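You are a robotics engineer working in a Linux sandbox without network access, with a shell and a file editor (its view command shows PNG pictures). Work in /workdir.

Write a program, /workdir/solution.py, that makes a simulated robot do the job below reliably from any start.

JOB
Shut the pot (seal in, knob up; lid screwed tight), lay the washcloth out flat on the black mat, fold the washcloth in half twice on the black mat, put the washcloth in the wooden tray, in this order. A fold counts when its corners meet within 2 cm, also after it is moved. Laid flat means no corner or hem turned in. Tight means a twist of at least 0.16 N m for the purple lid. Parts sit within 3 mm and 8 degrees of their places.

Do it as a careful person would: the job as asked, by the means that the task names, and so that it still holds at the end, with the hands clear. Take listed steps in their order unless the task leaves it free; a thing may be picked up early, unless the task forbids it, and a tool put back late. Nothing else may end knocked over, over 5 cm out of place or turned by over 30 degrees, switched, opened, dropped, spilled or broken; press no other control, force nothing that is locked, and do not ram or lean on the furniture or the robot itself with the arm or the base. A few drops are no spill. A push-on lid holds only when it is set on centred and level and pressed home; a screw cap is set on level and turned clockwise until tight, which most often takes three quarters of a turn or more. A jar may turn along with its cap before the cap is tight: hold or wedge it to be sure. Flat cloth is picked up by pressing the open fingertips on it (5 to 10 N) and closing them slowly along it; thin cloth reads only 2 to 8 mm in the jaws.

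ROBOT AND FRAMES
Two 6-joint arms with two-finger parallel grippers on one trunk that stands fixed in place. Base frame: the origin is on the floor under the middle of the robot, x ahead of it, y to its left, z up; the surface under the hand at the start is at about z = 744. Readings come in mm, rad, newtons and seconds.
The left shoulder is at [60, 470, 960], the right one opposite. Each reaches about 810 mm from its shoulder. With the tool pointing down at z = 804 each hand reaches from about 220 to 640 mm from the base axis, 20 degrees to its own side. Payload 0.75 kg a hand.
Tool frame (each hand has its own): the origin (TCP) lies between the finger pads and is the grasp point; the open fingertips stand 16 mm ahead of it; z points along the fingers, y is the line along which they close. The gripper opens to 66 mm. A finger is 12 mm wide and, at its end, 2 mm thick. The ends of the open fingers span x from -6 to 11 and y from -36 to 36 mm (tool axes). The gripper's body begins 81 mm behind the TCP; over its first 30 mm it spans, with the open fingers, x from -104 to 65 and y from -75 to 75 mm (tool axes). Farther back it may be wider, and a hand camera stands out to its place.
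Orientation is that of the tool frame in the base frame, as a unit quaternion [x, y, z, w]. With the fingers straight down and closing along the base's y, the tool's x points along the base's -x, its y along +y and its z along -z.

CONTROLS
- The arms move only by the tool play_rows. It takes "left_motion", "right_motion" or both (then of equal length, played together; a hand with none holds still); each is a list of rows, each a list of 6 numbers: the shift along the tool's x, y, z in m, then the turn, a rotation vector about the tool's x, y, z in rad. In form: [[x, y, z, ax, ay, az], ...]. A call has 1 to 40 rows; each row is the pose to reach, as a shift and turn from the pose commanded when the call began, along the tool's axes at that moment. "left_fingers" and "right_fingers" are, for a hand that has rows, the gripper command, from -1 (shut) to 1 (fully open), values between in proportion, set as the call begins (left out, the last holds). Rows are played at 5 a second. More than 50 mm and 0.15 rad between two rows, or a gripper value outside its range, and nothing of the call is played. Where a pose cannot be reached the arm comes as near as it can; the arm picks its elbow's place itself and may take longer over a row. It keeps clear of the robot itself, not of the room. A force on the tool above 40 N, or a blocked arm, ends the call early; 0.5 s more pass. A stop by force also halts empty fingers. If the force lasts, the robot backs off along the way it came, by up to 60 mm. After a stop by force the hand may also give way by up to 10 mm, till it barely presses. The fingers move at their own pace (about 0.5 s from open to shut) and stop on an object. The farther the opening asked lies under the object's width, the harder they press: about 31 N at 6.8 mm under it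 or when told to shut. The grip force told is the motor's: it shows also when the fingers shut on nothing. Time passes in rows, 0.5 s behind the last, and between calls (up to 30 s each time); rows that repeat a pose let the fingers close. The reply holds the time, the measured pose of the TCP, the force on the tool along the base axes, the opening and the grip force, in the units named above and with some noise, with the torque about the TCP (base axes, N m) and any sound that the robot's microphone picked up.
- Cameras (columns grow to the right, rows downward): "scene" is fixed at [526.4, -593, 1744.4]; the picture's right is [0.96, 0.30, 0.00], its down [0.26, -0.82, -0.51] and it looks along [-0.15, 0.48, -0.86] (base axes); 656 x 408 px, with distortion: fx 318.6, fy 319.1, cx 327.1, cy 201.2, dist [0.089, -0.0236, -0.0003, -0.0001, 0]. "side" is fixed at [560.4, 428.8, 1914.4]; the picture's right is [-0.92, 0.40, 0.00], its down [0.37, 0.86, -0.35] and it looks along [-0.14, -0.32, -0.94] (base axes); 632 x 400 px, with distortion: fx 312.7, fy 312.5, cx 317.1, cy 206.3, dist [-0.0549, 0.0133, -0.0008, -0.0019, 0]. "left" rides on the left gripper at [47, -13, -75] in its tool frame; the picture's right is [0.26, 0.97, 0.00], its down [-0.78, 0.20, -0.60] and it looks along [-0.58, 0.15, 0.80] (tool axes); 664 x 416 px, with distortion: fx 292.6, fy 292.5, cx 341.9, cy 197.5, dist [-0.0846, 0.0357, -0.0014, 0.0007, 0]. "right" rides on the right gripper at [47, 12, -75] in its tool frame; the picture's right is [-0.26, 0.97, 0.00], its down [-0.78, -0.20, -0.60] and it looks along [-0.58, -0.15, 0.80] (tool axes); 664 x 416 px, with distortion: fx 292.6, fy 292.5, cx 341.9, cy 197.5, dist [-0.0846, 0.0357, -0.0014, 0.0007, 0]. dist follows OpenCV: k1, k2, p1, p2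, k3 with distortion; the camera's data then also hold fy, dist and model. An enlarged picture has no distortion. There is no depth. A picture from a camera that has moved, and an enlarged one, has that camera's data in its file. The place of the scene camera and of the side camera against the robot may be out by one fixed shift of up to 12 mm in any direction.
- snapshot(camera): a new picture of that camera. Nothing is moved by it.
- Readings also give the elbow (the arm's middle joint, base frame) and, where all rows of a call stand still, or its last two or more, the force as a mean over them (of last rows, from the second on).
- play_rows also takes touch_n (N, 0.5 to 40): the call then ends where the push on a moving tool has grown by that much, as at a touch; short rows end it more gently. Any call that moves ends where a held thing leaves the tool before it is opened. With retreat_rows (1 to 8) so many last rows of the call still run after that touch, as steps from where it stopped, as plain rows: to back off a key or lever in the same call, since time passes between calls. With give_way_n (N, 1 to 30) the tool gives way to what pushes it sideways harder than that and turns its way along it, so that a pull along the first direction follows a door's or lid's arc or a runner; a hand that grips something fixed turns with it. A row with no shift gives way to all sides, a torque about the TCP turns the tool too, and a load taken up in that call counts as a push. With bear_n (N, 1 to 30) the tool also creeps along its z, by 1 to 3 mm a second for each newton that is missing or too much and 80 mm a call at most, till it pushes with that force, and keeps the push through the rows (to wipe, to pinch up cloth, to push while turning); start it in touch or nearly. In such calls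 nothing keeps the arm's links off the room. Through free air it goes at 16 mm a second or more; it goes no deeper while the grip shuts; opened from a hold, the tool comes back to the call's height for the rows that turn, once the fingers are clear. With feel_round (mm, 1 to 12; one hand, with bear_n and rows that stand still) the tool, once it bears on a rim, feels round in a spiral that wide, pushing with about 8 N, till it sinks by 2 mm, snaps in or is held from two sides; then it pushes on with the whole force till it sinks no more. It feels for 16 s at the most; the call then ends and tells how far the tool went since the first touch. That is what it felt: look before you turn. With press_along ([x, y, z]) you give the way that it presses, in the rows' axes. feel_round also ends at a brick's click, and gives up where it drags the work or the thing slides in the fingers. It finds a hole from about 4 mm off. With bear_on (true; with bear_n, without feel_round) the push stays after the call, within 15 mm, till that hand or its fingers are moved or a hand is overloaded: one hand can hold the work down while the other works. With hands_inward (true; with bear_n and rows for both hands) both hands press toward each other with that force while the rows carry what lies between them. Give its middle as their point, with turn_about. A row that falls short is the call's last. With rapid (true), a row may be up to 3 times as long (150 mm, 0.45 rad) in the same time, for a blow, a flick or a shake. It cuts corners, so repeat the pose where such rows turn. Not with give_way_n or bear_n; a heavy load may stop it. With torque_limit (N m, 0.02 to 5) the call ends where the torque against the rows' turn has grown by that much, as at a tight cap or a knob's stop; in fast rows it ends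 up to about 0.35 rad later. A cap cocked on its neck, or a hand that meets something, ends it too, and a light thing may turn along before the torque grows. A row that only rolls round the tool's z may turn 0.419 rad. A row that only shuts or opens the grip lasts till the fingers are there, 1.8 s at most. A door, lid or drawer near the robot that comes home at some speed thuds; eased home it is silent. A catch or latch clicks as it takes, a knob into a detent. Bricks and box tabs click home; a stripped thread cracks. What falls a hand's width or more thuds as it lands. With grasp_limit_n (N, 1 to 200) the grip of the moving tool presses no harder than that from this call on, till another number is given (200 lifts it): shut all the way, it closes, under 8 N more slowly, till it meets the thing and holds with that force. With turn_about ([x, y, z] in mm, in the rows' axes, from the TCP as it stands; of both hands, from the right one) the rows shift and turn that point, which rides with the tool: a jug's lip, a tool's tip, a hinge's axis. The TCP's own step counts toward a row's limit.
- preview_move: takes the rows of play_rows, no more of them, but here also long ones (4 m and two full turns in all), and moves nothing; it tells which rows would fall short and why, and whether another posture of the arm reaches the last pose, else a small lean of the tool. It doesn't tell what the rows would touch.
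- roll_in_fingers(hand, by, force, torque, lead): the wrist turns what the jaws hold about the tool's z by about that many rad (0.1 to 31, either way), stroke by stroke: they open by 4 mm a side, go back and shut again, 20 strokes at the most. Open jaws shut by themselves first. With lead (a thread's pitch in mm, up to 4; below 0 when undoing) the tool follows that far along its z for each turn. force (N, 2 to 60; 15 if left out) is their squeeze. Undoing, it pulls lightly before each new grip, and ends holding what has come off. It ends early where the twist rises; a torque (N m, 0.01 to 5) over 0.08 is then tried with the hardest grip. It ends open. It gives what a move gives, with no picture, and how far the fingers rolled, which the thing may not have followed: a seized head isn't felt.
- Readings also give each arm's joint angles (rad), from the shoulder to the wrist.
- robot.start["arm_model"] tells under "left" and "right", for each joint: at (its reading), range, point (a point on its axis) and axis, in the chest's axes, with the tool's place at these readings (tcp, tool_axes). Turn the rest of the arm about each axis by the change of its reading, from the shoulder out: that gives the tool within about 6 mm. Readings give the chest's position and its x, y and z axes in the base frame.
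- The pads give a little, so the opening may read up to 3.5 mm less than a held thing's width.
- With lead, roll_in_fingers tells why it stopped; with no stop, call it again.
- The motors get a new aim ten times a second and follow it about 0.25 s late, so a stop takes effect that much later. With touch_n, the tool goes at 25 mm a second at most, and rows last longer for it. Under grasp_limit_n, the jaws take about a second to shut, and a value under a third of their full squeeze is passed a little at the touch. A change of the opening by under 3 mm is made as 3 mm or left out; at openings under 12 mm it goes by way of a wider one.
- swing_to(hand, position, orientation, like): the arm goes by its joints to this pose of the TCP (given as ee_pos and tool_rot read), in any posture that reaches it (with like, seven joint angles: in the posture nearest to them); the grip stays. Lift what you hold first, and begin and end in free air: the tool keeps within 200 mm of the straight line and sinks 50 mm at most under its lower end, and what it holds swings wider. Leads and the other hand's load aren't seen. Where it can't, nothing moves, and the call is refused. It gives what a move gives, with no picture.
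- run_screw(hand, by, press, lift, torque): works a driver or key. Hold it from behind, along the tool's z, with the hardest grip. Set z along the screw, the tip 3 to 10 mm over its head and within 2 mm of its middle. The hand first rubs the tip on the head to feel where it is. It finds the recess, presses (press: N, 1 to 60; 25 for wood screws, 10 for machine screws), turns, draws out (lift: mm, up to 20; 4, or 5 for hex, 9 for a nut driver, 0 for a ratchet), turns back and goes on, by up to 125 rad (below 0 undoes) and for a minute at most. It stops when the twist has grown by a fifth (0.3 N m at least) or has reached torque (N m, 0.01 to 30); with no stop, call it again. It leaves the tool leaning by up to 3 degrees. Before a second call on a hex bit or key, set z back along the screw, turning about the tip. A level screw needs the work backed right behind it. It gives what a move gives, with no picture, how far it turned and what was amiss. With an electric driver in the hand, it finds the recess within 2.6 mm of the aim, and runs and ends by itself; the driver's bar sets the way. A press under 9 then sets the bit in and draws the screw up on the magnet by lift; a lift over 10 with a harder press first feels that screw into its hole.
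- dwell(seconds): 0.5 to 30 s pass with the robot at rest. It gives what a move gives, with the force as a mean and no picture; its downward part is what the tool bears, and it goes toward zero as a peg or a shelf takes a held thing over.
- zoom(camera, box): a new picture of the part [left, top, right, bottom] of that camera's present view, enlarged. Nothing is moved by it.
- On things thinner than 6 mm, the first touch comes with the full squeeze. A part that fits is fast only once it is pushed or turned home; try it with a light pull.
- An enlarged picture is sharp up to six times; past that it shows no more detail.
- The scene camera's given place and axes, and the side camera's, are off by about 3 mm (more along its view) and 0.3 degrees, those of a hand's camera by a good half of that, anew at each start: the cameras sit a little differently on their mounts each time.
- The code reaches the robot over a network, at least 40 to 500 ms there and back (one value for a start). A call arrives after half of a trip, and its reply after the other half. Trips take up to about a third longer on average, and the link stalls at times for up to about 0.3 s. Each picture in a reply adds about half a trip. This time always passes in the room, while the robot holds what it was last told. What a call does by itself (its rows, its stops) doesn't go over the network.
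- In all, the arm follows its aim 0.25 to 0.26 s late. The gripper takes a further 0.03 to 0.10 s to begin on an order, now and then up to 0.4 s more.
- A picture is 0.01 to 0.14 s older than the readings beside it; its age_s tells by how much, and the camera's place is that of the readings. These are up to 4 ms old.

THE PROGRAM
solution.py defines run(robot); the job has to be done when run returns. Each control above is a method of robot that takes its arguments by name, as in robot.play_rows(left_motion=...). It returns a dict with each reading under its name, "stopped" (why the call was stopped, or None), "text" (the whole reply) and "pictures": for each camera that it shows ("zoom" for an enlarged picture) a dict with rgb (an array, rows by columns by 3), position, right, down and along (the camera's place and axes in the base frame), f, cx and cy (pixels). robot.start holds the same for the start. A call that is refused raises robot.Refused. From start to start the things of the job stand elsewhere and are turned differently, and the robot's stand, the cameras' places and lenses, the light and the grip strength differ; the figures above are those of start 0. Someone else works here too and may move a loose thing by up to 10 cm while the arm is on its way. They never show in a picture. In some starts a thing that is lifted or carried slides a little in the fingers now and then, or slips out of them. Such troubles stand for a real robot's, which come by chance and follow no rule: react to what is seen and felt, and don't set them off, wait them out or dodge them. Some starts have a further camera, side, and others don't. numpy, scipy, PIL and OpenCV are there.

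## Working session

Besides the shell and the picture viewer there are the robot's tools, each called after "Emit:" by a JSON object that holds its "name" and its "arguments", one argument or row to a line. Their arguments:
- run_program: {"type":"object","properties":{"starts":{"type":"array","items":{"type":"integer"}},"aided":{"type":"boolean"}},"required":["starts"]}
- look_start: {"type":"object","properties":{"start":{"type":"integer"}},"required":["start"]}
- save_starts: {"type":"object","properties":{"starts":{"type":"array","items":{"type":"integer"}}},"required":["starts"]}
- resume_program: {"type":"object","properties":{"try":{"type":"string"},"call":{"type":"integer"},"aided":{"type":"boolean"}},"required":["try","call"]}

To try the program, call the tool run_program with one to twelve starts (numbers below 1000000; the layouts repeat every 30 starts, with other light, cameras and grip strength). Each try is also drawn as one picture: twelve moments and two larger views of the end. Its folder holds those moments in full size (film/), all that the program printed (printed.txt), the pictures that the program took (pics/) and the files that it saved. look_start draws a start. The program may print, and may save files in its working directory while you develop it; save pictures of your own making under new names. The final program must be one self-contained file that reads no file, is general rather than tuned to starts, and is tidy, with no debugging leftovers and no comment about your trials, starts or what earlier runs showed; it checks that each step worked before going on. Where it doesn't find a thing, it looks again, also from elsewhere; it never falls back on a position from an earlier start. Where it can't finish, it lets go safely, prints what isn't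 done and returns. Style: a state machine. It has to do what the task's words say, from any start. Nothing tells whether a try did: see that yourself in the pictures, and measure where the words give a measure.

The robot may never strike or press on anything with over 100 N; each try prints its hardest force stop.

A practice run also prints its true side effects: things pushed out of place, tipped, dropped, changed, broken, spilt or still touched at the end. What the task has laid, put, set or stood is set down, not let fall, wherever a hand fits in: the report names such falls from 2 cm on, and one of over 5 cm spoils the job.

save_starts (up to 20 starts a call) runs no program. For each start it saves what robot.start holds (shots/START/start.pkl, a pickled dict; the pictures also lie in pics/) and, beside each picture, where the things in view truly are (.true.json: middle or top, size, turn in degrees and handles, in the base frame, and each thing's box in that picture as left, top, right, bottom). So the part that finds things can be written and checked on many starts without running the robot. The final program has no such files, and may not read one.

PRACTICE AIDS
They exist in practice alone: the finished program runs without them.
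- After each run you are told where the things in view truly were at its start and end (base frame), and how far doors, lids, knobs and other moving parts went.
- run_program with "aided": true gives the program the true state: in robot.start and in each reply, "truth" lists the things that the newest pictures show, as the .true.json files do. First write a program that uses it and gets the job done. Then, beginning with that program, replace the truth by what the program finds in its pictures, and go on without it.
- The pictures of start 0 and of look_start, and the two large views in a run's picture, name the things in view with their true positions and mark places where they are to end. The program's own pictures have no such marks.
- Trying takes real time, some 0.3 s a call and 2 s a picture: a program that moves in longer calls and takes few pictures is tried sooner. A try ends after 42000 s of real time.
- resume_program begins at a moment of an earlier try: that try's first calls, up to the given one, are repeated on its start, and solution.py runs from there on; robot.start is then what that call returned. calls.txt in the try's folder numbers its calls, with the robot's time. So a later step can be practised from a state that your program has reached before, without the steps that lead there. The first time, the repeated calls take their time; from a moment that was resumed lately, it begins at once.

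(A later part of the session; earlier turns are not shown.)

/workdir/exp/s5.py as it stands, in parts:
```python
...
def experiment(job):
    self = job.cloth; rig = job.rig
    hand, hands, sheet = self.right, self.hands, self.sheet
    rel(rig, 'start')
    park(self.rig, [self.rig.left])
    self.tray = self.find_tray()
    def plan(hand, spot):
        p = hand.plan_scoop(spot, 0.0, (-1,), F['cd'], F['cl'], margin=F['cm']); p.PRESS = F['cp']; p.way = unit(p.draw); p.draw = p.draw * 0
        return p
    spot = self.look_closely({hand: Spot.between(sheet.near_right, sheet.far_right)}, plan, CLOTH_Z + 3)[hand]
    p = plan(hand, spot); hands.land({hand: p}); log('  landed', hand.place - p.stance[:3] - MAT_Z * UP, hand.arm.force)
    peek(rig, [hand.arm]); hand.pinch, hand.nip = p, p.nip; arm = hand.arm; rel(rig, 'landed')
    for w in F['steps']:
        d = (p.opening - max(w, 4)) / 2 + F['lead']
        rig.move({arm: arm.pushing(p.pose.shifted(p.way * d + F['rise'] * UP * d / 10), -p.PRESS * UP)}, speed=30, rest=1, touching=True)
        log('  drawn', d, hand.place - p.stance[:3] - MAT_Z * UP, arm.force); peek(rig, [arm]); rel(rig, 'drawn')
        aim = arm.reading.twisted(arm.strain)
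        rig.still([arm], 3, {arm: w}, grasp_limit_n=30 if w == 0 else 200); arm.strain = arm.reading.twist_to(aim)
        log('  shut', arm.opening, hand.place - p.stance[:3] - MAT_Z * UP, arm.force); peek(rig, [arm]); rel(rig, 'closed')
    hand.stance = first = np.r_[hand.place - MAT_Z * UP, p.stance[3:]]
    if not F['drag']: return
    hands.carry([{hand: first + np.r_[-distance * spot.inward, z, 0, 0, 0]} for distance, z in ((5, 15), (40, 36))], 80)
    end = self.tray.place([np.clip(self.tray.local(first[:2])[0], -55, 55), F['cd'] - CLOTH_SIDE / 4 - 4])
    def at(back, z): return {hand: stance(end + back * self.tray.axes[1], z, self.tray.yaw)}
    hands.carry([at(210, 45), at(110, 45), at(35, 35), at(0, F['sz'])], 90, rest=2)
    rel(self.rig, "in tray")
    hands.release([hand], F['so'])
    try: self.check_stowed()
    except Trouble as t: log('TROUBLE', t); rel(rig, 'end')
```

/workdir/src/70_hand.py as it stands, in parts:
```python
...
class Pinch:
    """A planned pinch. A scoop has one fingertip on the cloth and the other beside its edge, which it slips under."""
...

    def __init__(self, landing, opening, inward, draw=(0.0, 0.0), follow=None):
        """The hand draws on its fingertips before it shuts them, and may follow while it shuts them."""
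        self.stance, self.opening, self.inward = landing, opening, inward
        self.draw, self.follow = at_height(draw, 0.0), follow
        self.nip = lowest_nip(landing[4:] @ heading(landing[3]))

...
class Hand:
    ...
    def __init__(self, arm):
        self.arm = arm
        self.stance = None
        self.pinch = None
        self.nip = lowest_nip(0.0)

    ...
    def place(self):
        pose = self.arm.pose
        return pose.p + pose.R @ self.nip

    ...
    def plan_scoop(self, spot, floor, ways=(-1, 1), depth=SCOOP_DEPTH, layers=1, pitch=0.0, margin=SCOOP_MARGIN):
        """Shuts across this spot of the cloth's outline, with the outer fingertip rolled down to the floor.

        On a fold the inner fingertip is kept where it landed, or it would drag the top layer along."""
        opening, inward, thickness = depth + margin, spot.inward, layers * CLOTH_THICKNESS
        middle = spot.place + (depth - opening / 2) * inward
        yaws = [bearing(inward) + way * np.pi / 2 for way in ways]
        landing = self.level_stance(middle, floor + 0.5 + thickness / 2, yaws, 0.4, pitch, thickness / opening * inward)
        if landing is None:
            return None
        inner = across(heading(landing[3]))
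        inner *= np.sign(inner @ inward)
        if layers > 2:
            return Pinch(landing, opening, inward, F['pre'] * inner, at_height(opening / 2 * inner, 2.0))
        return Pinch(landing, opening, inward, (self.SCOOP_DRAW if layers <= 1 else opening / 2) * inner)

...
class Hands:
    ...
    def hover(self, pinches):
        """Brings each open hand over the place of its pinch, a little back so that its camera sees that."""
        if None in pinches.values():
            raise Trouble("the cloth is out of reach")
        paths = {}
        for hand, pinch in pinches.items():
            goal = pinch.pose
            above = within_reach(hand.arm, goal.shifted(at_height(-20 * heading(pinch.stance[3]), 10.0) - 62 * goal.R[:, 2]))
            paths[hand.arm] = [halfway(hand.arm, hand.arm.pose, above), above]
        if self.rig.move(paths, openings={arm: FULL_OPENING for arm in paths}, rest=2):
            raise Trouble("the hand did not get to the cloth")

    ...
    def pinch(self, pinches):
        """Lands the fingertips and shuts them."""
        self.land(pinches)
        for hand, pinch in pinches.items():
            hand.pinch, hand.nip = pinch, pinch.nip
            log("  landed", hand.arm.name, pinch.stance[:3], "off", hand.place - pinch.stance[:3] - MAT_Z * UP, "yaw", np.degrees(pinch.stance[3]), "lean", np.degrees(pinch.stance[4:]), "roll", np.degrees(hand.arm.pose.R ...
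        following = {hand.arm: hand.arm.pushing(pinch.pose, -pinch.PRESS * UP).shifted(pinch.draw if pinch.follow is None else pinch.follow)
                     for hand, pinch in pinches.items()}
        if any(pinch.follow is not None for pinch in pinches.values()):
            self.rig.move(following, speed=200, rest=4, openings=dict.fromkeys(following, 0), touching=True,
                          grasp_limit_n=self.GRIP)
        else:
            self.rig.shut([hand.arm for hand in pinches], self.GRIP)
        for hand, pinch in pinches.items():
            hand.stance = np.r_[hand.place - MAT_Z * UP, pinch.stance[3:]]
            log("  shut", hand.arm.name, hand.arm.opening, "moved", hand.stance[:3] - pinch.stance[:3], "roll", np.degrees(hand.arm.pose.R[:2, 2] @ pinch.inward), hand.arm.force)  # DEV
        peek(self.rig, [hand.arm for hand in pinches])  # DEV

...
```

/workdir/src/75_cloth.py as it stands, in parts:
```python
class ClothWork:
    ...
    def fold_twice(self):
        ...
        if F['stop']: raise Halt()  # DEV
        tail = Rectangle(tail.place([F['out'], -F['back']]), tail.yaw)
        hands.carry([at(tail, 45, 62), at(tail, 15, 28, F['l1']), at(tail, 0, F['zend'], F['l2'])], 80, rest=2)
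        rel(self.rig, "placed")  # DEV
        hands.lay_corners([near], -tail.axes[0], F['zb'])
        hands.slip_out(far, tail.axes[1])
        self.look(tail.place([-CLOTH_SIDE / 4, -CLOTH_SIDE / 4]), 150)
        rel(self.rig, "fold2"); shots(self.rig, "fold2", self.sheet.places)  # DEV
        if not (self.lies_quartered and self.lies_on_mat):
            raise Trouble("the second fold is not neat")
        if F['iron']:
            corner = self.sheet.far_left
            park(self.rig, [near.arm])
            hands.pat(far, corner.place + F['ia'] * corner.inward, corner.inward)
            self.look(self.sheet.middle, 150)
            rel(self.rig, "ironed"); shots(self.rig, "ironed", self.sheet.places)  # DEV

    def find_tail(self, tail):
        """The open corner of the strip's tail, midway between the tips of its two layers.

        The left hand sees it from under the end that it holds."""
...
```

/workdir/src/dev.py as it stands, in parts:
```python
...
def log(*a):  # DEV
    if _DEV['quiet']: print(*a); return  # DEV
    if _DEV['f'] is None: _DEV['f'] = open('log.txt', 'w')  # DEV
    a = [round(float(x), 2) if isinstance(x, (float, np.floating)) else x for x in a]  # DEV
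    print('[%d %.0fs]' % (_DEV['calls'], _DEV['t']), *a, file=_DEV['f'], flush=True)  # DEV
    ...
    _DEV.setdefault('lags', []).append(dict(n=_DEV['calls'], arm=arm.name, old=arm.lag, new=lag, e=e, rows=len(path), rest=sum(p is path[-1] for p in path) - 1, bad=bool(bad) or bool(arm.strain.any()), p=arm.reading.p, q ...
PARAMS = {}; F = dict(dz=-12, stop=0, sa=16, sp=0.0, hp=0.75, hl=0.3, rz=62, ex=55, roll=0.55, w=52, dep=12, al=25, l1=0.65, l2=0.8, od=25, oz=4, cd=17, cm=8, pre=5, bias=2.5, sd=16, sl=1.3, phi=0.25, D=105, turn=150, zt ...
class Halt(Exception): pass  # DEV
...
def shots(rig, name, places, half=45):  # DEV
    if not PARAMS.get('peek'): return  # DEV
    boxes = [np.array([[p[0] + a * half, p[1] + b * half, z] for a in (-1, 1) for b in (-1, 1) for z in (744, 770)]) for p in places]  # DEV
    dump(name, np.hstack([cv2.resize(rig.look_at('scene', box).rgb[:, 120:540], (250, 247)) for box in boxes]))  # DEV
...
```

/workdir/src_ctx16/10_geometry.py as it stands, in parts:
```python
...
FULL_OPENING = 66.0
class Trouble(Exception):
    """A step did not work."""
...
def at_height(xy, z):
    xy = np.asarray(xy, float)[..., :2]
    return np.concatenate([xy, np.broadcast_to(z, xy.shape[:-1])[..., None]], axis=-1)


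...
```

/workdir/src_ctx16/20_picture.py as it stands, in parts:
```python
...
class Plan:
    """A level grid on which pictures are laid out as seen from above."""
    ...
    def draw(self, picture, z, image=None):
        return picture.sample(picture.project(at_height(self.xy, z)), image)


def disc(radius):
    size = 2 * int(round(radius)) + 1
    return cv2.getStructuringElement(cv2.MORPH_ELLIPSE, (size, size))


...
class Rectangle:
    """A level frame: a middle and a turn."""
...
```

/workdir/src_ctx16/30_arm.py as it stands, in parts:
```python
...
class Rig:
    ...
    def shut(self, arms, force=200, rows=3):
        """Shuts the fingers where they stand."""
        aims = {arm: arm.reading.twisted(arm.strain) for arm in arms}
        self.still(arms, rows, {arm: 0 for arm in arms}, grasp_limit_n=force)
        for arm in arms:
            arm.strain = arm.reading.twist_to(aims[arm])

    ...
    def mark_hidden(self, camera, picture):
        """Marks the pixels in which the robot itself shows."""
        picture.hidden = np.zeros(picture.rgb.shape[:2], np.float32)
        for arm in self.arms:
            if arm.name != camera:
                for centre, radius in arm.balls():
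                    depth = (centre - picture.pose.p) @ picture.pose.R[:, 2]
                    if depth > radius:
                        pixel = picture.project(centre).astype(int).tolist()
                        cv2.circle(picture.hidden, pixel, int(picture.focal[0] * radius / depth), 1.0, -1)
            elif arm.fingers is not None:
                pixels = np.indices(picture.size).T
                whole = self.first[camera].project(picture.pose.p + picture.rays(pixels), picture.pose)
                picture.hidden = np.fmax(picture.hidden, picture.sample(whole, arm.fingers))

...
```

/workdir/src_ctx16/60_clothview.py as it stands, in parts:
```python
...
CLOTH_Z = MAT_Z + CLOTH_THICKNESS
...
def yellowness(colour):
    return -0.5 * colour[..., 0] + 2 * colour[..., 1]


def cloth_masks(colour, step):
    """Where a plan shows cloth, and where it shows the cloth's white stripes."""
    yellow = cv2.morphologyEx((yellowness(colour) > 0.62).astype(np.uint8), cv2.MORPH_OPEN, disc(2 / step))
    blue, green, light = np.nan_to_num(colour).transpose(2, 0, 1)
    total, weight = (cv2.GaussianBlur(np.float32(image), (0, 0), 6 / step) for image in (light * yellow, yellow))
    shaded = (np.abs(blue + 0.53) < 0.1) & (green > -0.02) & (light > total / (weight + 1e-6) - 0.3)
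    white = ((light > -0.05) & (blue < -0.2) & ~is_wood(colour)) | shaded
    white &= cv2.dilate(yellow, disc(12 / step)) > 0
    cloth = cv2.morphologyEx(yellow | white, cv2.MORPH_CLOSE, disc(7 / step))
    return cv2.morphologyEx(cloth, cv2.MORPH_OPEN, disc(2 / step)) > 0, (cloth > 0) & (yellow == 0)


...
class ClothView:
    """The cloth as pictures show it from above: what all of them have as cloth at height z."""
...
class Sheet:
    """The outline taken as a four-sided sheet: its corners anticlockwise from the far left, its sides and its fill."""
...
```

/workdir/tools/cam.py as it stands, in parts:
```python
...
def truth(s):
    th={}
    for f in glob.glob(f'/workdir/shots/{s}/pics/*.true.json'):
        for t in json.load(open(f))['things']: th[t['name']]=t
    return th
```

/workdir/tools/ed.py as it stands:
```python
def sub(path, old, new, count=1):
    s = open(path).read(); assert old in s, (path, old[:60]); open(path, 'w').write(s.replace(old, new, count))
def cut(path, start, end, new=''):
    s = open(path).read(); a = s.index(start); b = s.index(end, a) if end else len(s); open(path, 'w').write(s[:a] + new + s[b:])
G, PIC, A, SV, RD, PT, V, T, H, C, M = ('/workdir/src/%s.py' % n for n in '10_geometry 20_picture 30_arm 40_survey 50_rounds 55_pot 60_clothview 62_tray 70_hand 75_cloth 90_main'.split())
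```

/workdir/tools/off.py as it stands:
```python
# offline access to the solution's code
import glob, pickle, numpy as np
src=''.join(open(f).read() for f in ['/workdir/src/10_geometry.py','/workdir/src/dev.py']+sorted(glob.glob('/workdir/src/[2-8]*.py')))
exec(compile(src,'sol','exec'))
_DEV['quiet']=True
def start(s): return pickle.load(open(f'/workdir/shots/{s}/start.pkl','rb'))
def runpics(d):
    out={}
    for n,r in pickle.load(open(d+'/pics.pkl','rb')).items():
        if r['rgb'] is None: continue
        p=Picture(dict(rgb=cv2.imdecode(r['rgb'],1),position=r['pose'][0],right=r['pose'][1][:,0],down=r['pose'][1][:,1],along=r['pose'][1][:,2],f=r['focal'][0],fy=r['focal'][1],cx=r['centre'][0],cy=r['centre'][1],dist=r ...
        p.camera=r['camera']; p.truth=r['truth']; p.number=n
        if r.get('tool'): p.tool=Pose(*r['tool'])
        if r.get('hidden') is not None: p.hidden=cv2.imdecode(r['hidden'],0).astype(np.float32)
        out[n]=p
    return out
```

Emit:
{"name": "resume_program", "arguments": {
  "try": "159_start24",
  "call": 166,
  "aided": true
}}

```text
start 24: the program ran to its end; ended at 276 s after 45 calls; force stops 0; side effects: none; picture: runs/161_start24/film.png
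truly, at the start (base frame, mm): body butter pot middle [332.0, 393.0, 766.0], turned -32.0 degrees; white seal middle [302.0, 480.0, 746.0], turned 97.0 degrees; purple lid middle [416.0, 602.0, 750.0], turned 58.0 degrees; washcloth middle [567.0, 470.0, 764.0], its own corners [[575.0, 477.0, 741.0], [606.0, 374.0, 748.0], [503.0, 510.0, 741.0], [573.0, 600.0, 745.0]], 23% lying open; black mat top [490.0, 100.0, 744.0], turned -90.0 degrees; cloth tray top [522.0, -302.0, 746.0], turned -96.0 degrees
truly, at the end (base frame, mm): body butter pot middle [332.0, 393.0, 766.0], turned -32.0 degrees; white seal middle [302.0, 480.0, 746.0], turned 97.0 degrees; purple lid middle [416.0, 602.0, 750.0], turned 58.0 degrees; washcloth middle [450.0, -288.0, 750.0], its own corners [[510.0, -215.0, 749.0], [514.0, -217.0, 747.0], [520.0, -216.0, 758.0], [520.0, -215.0, 749.0]], 26% lying open; black mat top [490.0, 100.0, 744.0], turned -90.0 degrees; cloth tray top [522.0, -302.0, 746.0], turned -96.0 degrees; wooden tray middle [522.0, -302.0, 754.0], turned -96.0 degrees
```

View /workdir/viz/b.png

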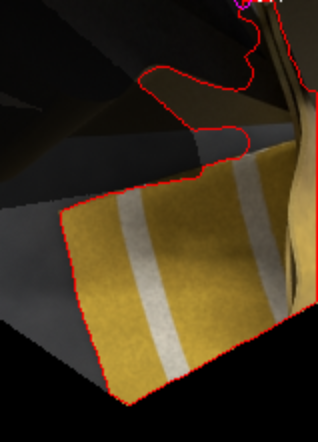

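```bash
cd /workdir && PYTHONPATH=tools python3 - <<'E'
from ed import *
sub(A, "            elif arm.fingers is not None:", "            elif arm.fingers is not None and arm.opening > FULL_OPENING / 2:")
sub(V, """    yellow = cv2.morphologyEx((yellowness(colour) > 0.62).astype(np.uint8), cv2.MORPH_OPEN, disc(2 / step))
    blue, green, light = np.nan_to_num(colour).transpose(2, 0, 1)
""", """    blue, green, light = np.nan_to_num(colour).transpose(2, 0, 1)
    yellow = cv2.morphologyEx(np.uint8((yellowness(colour) > 0.62) & (light > -1.2)), cv2.MORPH_OPEN, disc(2 / step))
""")
E
cat > /tmp/t.py <<'E'
import sys; sys.path.insert(0,'tools')
from off import *
P=runpics('runs/159_start24'); p=P[137]; p.hidden*=0
tail = Rectangle(Rectangle([400,-5], .25).place([74,74]), .25)
pl=Plan(tail.place([-15,-15]),110,1.0)
v=ClothView(pl,[p],CLOTH_Z+1.5)
print(tail.centre,[(c.place,c.inward) for c in v.corners]); cv2.imwrite('viz/b.png',cv2.resize(v.image[...,::-1],None,fx=2,fy=2))
c=pl.draw(p,CLOTH_Z); print(c[10:200:10,100:220:10,2])
E
python3 /tmp/t.py; G='REL\|shut\|drawn\|landed\|VAR' ./sh 0.8 'peek|stowed' 160 161
```

```text
view area 0.13 [([449, 86], 92, 1.0, [84, 108])]
[453.4  85. ] [(array([448.5,  86. ]), array([-0.5, -0.9])), (array([505.1, -43.2]), array([-0.9,  0.4]))]
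[[-1.9 -2.  -2.1 -2.1 -2.2 -2.3 -2.2 -2.8 -2.6 -2.3 -1.1 -1.3]
 [-1.8 -1.8 -1.9 -2.1 -2.1 -2.2 -2.2 -2.4 -2.5 -2.3 -1.5 -1.2]
 [-1.7 -1.7 -1.8 -1.9 -2.  -2.1 -2.2 -2.2 -2.4 -2.4 -1.1 -1.6]
 [-1.6 -1.6 -1.6 -1.3 -1.4 -1.4 -1.4 -2.1 -2.3 -2.3 -2.5 -1.2]
 [-1.5 -1.4 -1.3 -1.4 -1.4 -1.4 -1.4 -1.3 -1.3 -1.2 -2.5 -1.6]
 [-1.1 -1.3 -1.4 -1.3 -1.4 -1.3 -1.3 -1.3 -1.3 -1.2 -1.1 -1.3]
 [-0.7 -0.8 -0.8 -0.9 -0.9 -0.9 -0.9 -1.  -1.  -1.  -1.  -1.1]
 [-0.7 -0.8 -0.9 -0.9 -0.9 -1.  -1.1 -0.8 -0.3 -0.7 -0.9 -0.9]
 [-0.8 -0.8 -1.  -1.1 -0.6 -0.6 -0.7 -0.8 -0.6 -0.6 -0.9 -0.1]
 [-1.1 -0.4 -0.2 -0.2 -0.6 -0.7 -0.8 -0.8 -0.8 -0.5 -0.9  0. ]
 [-0.3 -0.4 -0.5 -0.2 -0.7 -0.8 -0.8 -0.9 -0.8 -0.5 -0.9  0.1]
 [-0.2 -0.3 -0.4 -0.2 -0.6 -0.6 -0.6 -0.7 -0.8 -0.5 -0.8  0.1]
 [-0.2 -0.3 -0.3  0.  -0.3 -0.4 -0.4 -0.6 -0.7 -0.5 -0.6  0. ]
 [-0.1 -0.2 -0.1  0.2  0.2 -0.2 -0.2 -0.3 -0.4 -0.5 -0.4 -0.7]
 [-0.5 -0.  -0.  -0.   0.3 -0.1 -0.1 -0.2 -0.2 -0.3 -0.2 -0. ]
 [-0.7  0.   0.  -0.   0.3 -0.  -0.1 -0.2 -0.3 -0.3 -0.1  nan]
 [-0.7  0.   0.  -0.   0.4  0.3 -0.  -0.1 -0.2  nan  nan  nan]
 [-0.7 -0.8  0.   0.   0.   0.4  0.1  nan  nan  nan  nan  nan]
 [ nan -0.7  0.  -0.   0.   nan  nan  nan  nan  nan  nan  nan]]
== runs/160_start24/
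[166 237s] VAR 0 {}
[167 237s] REL start BR [450,81,1] TR-BR [-6,8,2] BL [456,82,12] TL-BL [-1,1,-10] BL-BR [6,1,11] ALL 16.6 xy 13.9
[175 250s]   landed [-4.  -0.8  1.2] [ 3.9  3.7 10.6]
[177 250s] REL landed BR [450,81,1] TR-BR [-6,8,2] BL [456,82,12] TL-BL [-1,1,-10] BL-BR [6,1,11] ALL 16.6 xy 13.9
[178 251s]   drawn 10.5 [3.1 1.7 1.2] [ -7.5 -11.8  13.4]
[180 251s] REL drawn BR [450,81,1] TR-BR [-6,8,2] BL [456,82,12] TL-BL [-1,1,-10] BL-BR [6,1,11] ALL 16.6 xy 13.9
[181 253s]   shut 2.9 [7.4 7.  5.7] [-0.8 -4.  12.2]
[183 253s] REL closed BR [450,81,1] TR-BR [-5,5,2] BL [459,77,12] TL-BL [-3,3,-10] BL-BR [9,-4,11] ALL 18.9 xy 16.6
[186 260s] REL in tray BR [513,-218,3] TR-BR [-2,1,2] BL [521,-219,14] TL-BL [-1,0,-10] BL-BR [8,-1,11] ALL 13.6 xy 10.2
[195 269s] REL stowed BR [513,-218,3] TR-BR [-2,2,2] BL [521,-219,14] TL-BL [0,0,-10] BL-BR [8,-1,11] ALL 13.8 xy 10.4
== runs/161_start24/
[166 237s] VAR 1 {'steps': (18.5, 12, 0)}
[167 237s] REL start BR [450,81,1] TR-BR [-6,8,2] BL [456,82,12] TL-BL [-1,1,-10] BL-BR [6,1,11] ALL 16.6 xy 13.9
[175 250s]   landed [-4.3 -0.3  1.3] [3.1 2.9 9.4]
[177 250s] REL landed BR [450,81,1] TR-BR [-6,7,2] BL [457,81,12] TL-BL [-2,1,-10] BL-BR [7,0,11] ALL 17.3 xy 14.8
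[178 251s]   drawn 3.25 [2.6 1.8 1.3] [-3.2 -5.8  9.9]
[180 251s] REL drawn BR [450,81,1] TR-BR [-6,7,2] BL [457,81,12] TL-BL [-2,1,-10] BL-BR [7,0,11] ALL 17.3 xy 14.8
[181 253s]   shut 19.1 [2.7 1.  0.7] [-4.8 -6.8 10.8]
[183 253s] REL closed BR [450,81,1] TR-BR [-6,7,2] BL [457,78,12] TL-BL [-2,4,-10] BL-BR [7,-3,11] ALL 18.7 xy 16.4
[184 254s]   drawn 6.5 [2.9 1.2 0.7] [-7.2 -9.4 11.2]
[186 254s] REL drawn BR [450,81,1] TR-BR [-6,7,2] BL [457,78,12] TL-BL [-2,4,-10] BL-BR [7,-3,11] ALL 18.7 xy 16.4
[187 256s]   shut 13.0 [5.1 1.2 1.2] [-4.4 -7.7 11.7]
[189 256s] REL closed BR [450,81,1] TR-BR [-6,7,2] BL [457,78,11] TL-BL [-2,4,-9] BL-BR [7,-3,10] ALL 18.2 xy 16.4
[190 257s]   drawn 10.5 [6.2 1.9 1.2] [-5.  -8.5 10.5]
[192 257s] REL drawn BR [450,81,1] TR-BR [-6,7,2] BL [458,79,11] TL-BL [-3,4,-9] BL-BR [8,-2,10] ALL 18.5 xy 16.6
[193 259s]   shut 2.5 [8.7 6.9 3.9] [-0.7 -3.9  9.2]
[195 259s] REL closed BR [450,81,1] TR-BR [-5,2,2] BL [458,79,11] TL-BL [-2,1,-9] BL-BR [8,-2,10] ALL 15.8 xy 13.6
[198 267s] REL in tray BR [504,-217,3] TR-BR [-4,2,2] BL [510,-216,14] TL-BL [0,0,-9] BL-BR [6,1,11] ALL 13.5 xy 10.0
[207 274s] REL stowed BR [504,-217,3] TR-BR [-4,2,2] BL [510,-216,14] TL-BL [0,1,-9] BL-BR [6,1,11] ALL 13.5 xy 10.0
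```

View /workdir/viz/a.png

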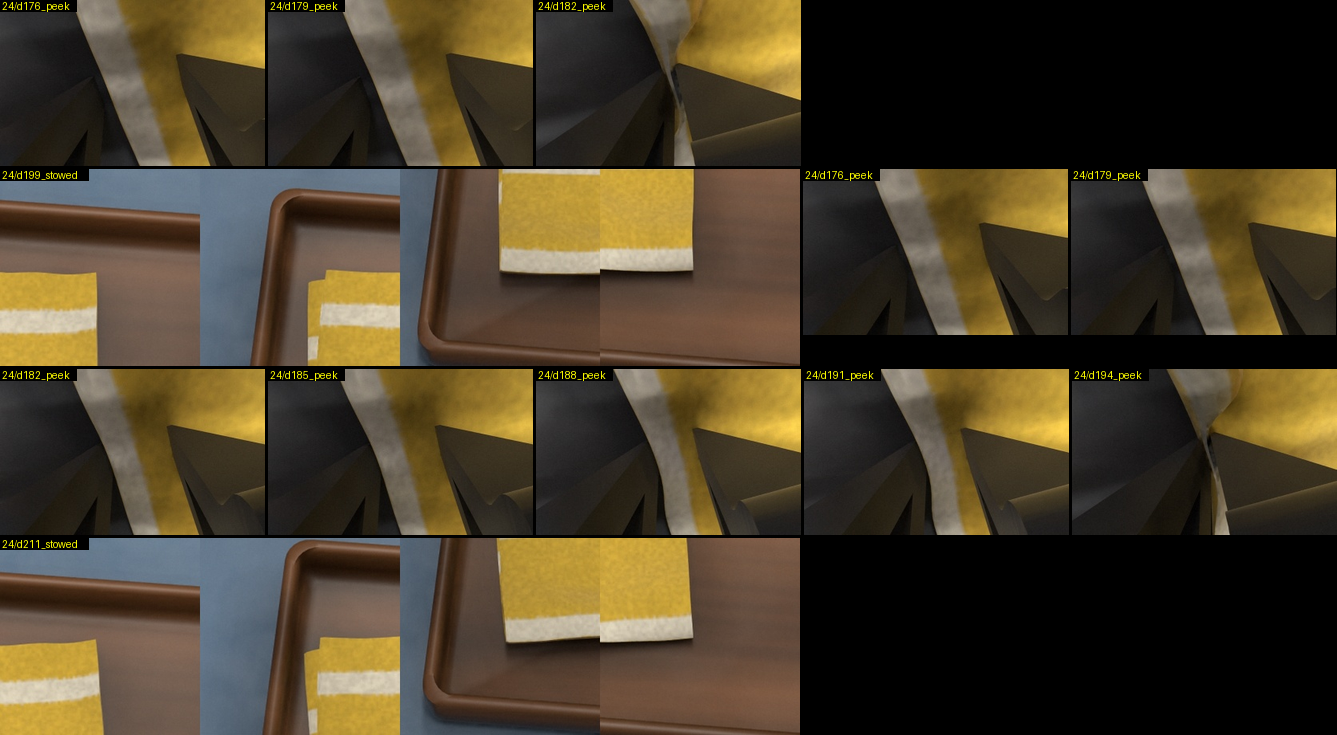

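```bash
cd /workdir; PYTHONPATH=tools python3 - <<'E'
from ed import *
sub(H, '''    def __init__(self, landing, opening, inward, draw=(0.0, 0.0), follow=None):
        """The hand draws on its fingertips before it shuts them, and may follow while it shuts them."""
        self.stance, self.opening, self.inward = landing, opening, inward
        self.draw, self.follow = at_height(draw, 0.0), follow
''', '''    def __init__(self, landing, opening, inward, draw=(0.0, 0.0)):
        """The hand draws on its fingertips before it shuts them."""
        self.stance, self.opening, self.inward = landing, opening, inward
        self.draw = at_height(draw, 0.0)
''')
sub(H, """        if layers > 2:
            return Pinch(landing, opening, inward, F['pre'] * inner, at_height(opening / 2 * inner, 2.0))
""", "")
cut(H, "        following = {hand.arm", "        for hand, pinch in pinches.items():\n            hand.stance = np.r_", "        self.rig.shut([hand.arm for hand in pinches], self.GRIP)\n")
E
cat > /tmp/t.py <<'E'
import sys; sys.path.insert(0,'tools')
from off import *
ims=[]
for r in ['137','141','159','160']:
    d=glob.glob('runs/%s*'%r)[0]; P=runpics(d)
    n=sorted(int(f.split('/')[-1][1:4]) for f in glob.glob(d+'/d*_view.jpg'))[-1]
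    ps=[P[n-1],P[n]]; c=np.array(ps[1].truth['cloth tray']['top'][:2])
    pl=Plan(c,190,1.5); v=ClothView(pl,ps,750); S=Sheet(v)
    ims.append(np.hstack([np.nan_to_num(pl.draw(p,750,p.rgb.astype(np.float32))).astype(np.uint8) for p in ps]+[np.dstack([cloth_masks(pl.draw(p,750),1.5)[0]*255]*3).astype(np.uint8) for p in ps]+[np.dstack([v.mask*255]*3).astype(np.uint8)]))
cv2.imwrite('viz/b.png',np.vstack(ims)[...,::-1])
E
python3 /tmp/t.py
```

```text
view area 0.25 []
sheet [ 450.7 -282. ] sides [148.3 150.5 147.  148.6] fill 0.999 gaps [3.1 3.9 2.3 2.6] shown 1.0 turn -2.951805114746074 scores [-0.2, -0.1, -0.0, -0.1]
view area 0.23 [([363, -244], 94, 1.0, [132, 108])]
sheet [ 446.2 -283.3] sides [140.  118.4 132.5 163.8] fill 1.074 gaps [1.4 0.3 1.2 3.6] shown 1.0 turn 11.907380104064943 scores [0.0, 1.0, -0.2, -0.1]
view area 0.26 []
sheet [ 449.9 -299.7] sides [176.7 143.6 145.9 131. ] fill 1.072 gaps [3.2 3.4 5.  1.3] shown 1.0 turn -9.160545349121072 scores [0.0, 0.3, -0.2, -0.1]
view area 0.24 [([525, -219], 88, 1.0, [156, 144]), ([365, -215], 91, 0.8, [138, 156])]
sheet [ 443.6 -287.7] sides [156.2 142.3 145.9 146.2] fill 0.991 gaps [1.8 6.4 2.2 3.7] shown 1.0 turn -2.4021682739257817 scores [1.0, 0.8, -0.0, -0.0]
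```

View /workdir/viz/b.png

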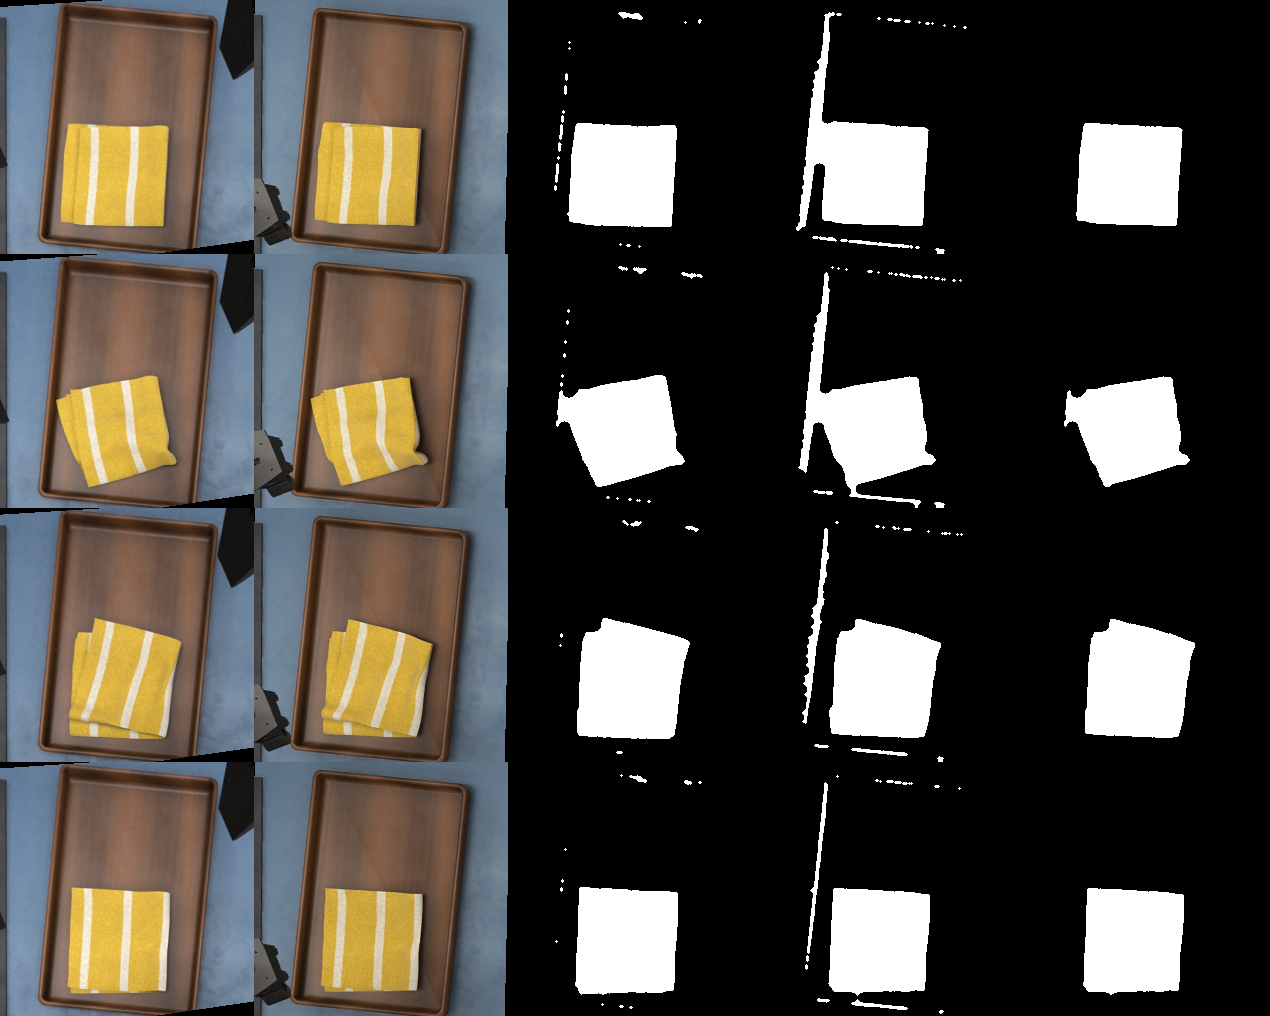

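```bash
cd /workdir && cat > /tmp/t.py <<'E'
import sys; sys.path.insert(0,'tools')
from off import *
np.set_printoptions(precision=2)
for r in ['137','141','160']:
    d=glob.glob('runs/%s*'%r)[0]; P=runpics(d)
    n=sorted(int(f.split('/')[-1][1:4]) for f in glob.glob(d+'/d*_view.jpg'))[-1]
    ps=[P[n-1],P[n]]; c=np.array(ps[1].truth['cloth tray']['top'][:2])
    pl=Plan(c,190,1.5); v=ClothView(pl,ps,750)
    for p in ps:
        col=pl.draw(p,750); y=yellowness(col)>0.62; big=cv2.dilate(v.mask.astype(np.uint8),disc(6))>0; sm=cv2.erode(v.mask.astype(np.uint8),disc(2))>0
        print(r,p.camera,'wall',np.percentile(col[y&~big],[5,50,95],axis=0).T.round(2).tolist(),'cloth',np.percentile(col[y&sm],[1,50,99],axis=0).T.round(2).tolist())
# cloth in dark views in other starts
for d in sorted(glob.glob('runs/117*')):
    P=runpics(d); g=[]
    for n,p in P.items():
        if n<22: continue
        y=cv2.erode((yellowness(p.colour)>0.62).astype(np.uint8),disc(5))>0
        if y.sum()>3000: g.append(np.percentile(p.colour[y][:,1:],1,axis=0))
    print(d, np.percentile(g,[0,10,50],axis=0).T.round(2).tolist())
E
python3 /tmp/t.py 2>&1 | grep -v "^view"
```

```text
137 right wall [[-1.45, -1.3, -1.22], [-0.0, 0.02, 0.08], [-1.55, -1.24, -0.97]] cloth [[-1.55, -1.49, -0.87], [0.14, 0.37, 0.39], [-0.04, 0.06, 0.22]]
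137 scene wall [[-1.52, -1.35, -1.23], [0.0, 0.04, 0.1], [-1.39, -1.04, -0.77]] cloth [[-1.53, -1.47, -0.88], [0.14, 0.37, 0.39], [0.17, 0.26, 0.41]]
141 right wall [[-1.42, -1.3, -1.22], [-0.0, 0.02, 0.05], [-1.6, -1.25, -1.02]] cloth [[-1.54, -1.47, -0.86], [0.12, 0.36, 0.39], [-1.2, 0.04, 0.21]]
141 scene wall [[-1.49, -1.34, -1.23], [0.0, 0.03, 0.07], [-1.43, -1.04, -0.8]] cloth [[-1.53, -1.45, -0.87], [0.12, 0.35, 0.39], [-1.04, 0.25, 0.39]]
160 right wall [[-1.43, -1.29, -1.21], [-0.0, 0.02, 0.06], [-1.59, -1.26, -1.01]] cloth [[-1.54, -1.5, -0.86], [0.13, 0.37, 0.39], [-0.05, 0.05, 0.22]]
160 scene wall [[-1.53, -1.36, -1.23], [0.0, 0.04, 0.09], [-1.52, -1.15, -0.88]] cloth [[-1.54, -1.48, -0.85], [0.12, 0.37, 0.39], [0.07, 0.17, 0.34]]
runs/117_start0 [[0.01, 0.11, 0.19], [-2.42, -1.79, -0.56]]
runs/117_start1 [[0.01, 0.12, 0.17], [-2.37, -1.9, -0.74]]
runs/117_start12 [[0.09, 0.12, 0.16], [-2.65, -1.65, -0.62]]
runs/117_start14 [[0.1, 0.11, 0.19], [-2.43, -1.91, -0.27]]
runs/117_start2 [[0.1, 0.12, 0.19], [-2.45, -1.9, -0.74]]
runs/117_start23 [[0.06, 0.11, 0.2], [-2.33, -1.88, -0.71]]
runs/117_start24 [[0.01, 0.11, 0.16], [-2.32, -1.83, -0.62]]
runs/117_start3 [[0.01, 0.12, 0.17], [-2.06, -1.84, -0.9]]
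runs/117_start5 [[0.01, 0.11, 0.14], [-2.29, -1.73, -0.91]]
runs/117_start6 [[0.01, 0.12, 0.17], [-2.37, -1.91, -0.41]]
runs/117_start8 [[0.1, 0.11, 0.2], [-2.44, -1.89, -0.7]]
runs/117_start9 [[-0.0, 0.07, 0.15], [-2.36, -1.95, -1.0]]
```

```bash
cd /workdir && PYTHONPATH=tools python3 - <<'E'
from ed import *
sub(V, "(yellowness(colour) > 0.62) & (light > -1.2))", "(yellowness(colour) > 0.62) & (green > 0.11) & (light > -1.25))")
sub(C, """        if not (self.lies_quartered and self.lies_on_mat):
            raise Trouble("the second fold is not neat")
        if F['iron']:""", """        if F['iron']:""")
sub(C, """shots(self.rig, "ironed", self.sheet.places)  # DEV
""", """shots(self.rig, "ironed", self.sheet.places)  # DEV
        if F['lax']: log("  neat", self.lies_quartered, self.lies_on_mat); return  # DEV
        if not (self.lies_quartered and self.lies_on_mat):
            raise Trouble("the second fold is not neat")
""")
sub(C, "[0], -55, 55)", "[0], -45, 45)")
sub('/workdir/src/dev.py', "F = dict(", "F = dict(lax=0, ")
E
./mk 'skip_pot=1,peek=1,checkpoints=1,halt_time=560,halt_trouble=("fold_twice","stow"),iron=1,lax=1'; cat tools/summ.py
```

```text
# one line per attempt
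import sys,glob,re
for d in sorted(sum((glob.glob('/workdir/runs/%s*'%a) for a in sys.argv[1:]),[])):
    out=[];cl='';state='';sh=[]
    for l in open(d+'/log.txt'):
        m=re.match(r'\[(\d+) (\d+)s\] (.*)',l)
        if not m:
            if 'Error' in l: out.append('EXC '+l.strip())
            continue
        n,t,x=m.groups()
        if x.startswith('cloth'): cl=x
        if x.startswith('STATE'):
            state=x.split()[1]
            if not re.search('judge|find_cl|survey|look_into',x): out.append(('\n   ' if 'fold_once' in x else '')+state.replace('fold_once','F1').replace('fold_twice','F2').replace('trail','t').replace('stretch','s')+'@'+n)
        if x.startswith('HANG'): out.append(x.split()[1][0].upper()+x.split()[2][:-2])
        if x.startswith('TROUBLE'): out.append('!'+' '.join(x.split()[2:])[:26].replace(' ','_')+'@'+n)
        k=re.match(r' *shut (\w)\w+ ([\d.]+)',x)
        if k and float(k.group(2))<=.3: out.append('EMPTY@'+n)
        elif k and state in('fold_once','fold_twice','stow'): out.append(k.group(1)+k.group(2))
        if 'out of reach' in x and 'told' in x: out.append('OOR@'+n)
        if 'stopped:' in x: out.append('STOP@'+n+'('+x.split('stopped:')[1].split(':')[-1][:25]+')')
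        if 'END MOVED' in x: out.append('mv'+x.split()[-1][:4])
        if x.startswith('sheet') and state in('lay','fold_once','fold_twice','stow'):
            k=re.search(r'open ([\d.]+) top ([\d.]+) pairs (\d+) all (\d+)',cl); g=max(map(float,re.search(r'gaps \[(.*?)\]',x).group(1).split()))
            if k: out.append('[%s g%.0f]'%({'lay':'o'+k.group(1),'fold_once':'p'+k.group(3)}.get(state,'A'+k.group(4)),g))
            else: out.append('[g%.0f]'%g)
        if x.startswith(('END steps','HALT')): out.append(x+' '+t+'s')
    print(d.split('/')[-1],' '.join(out))
```

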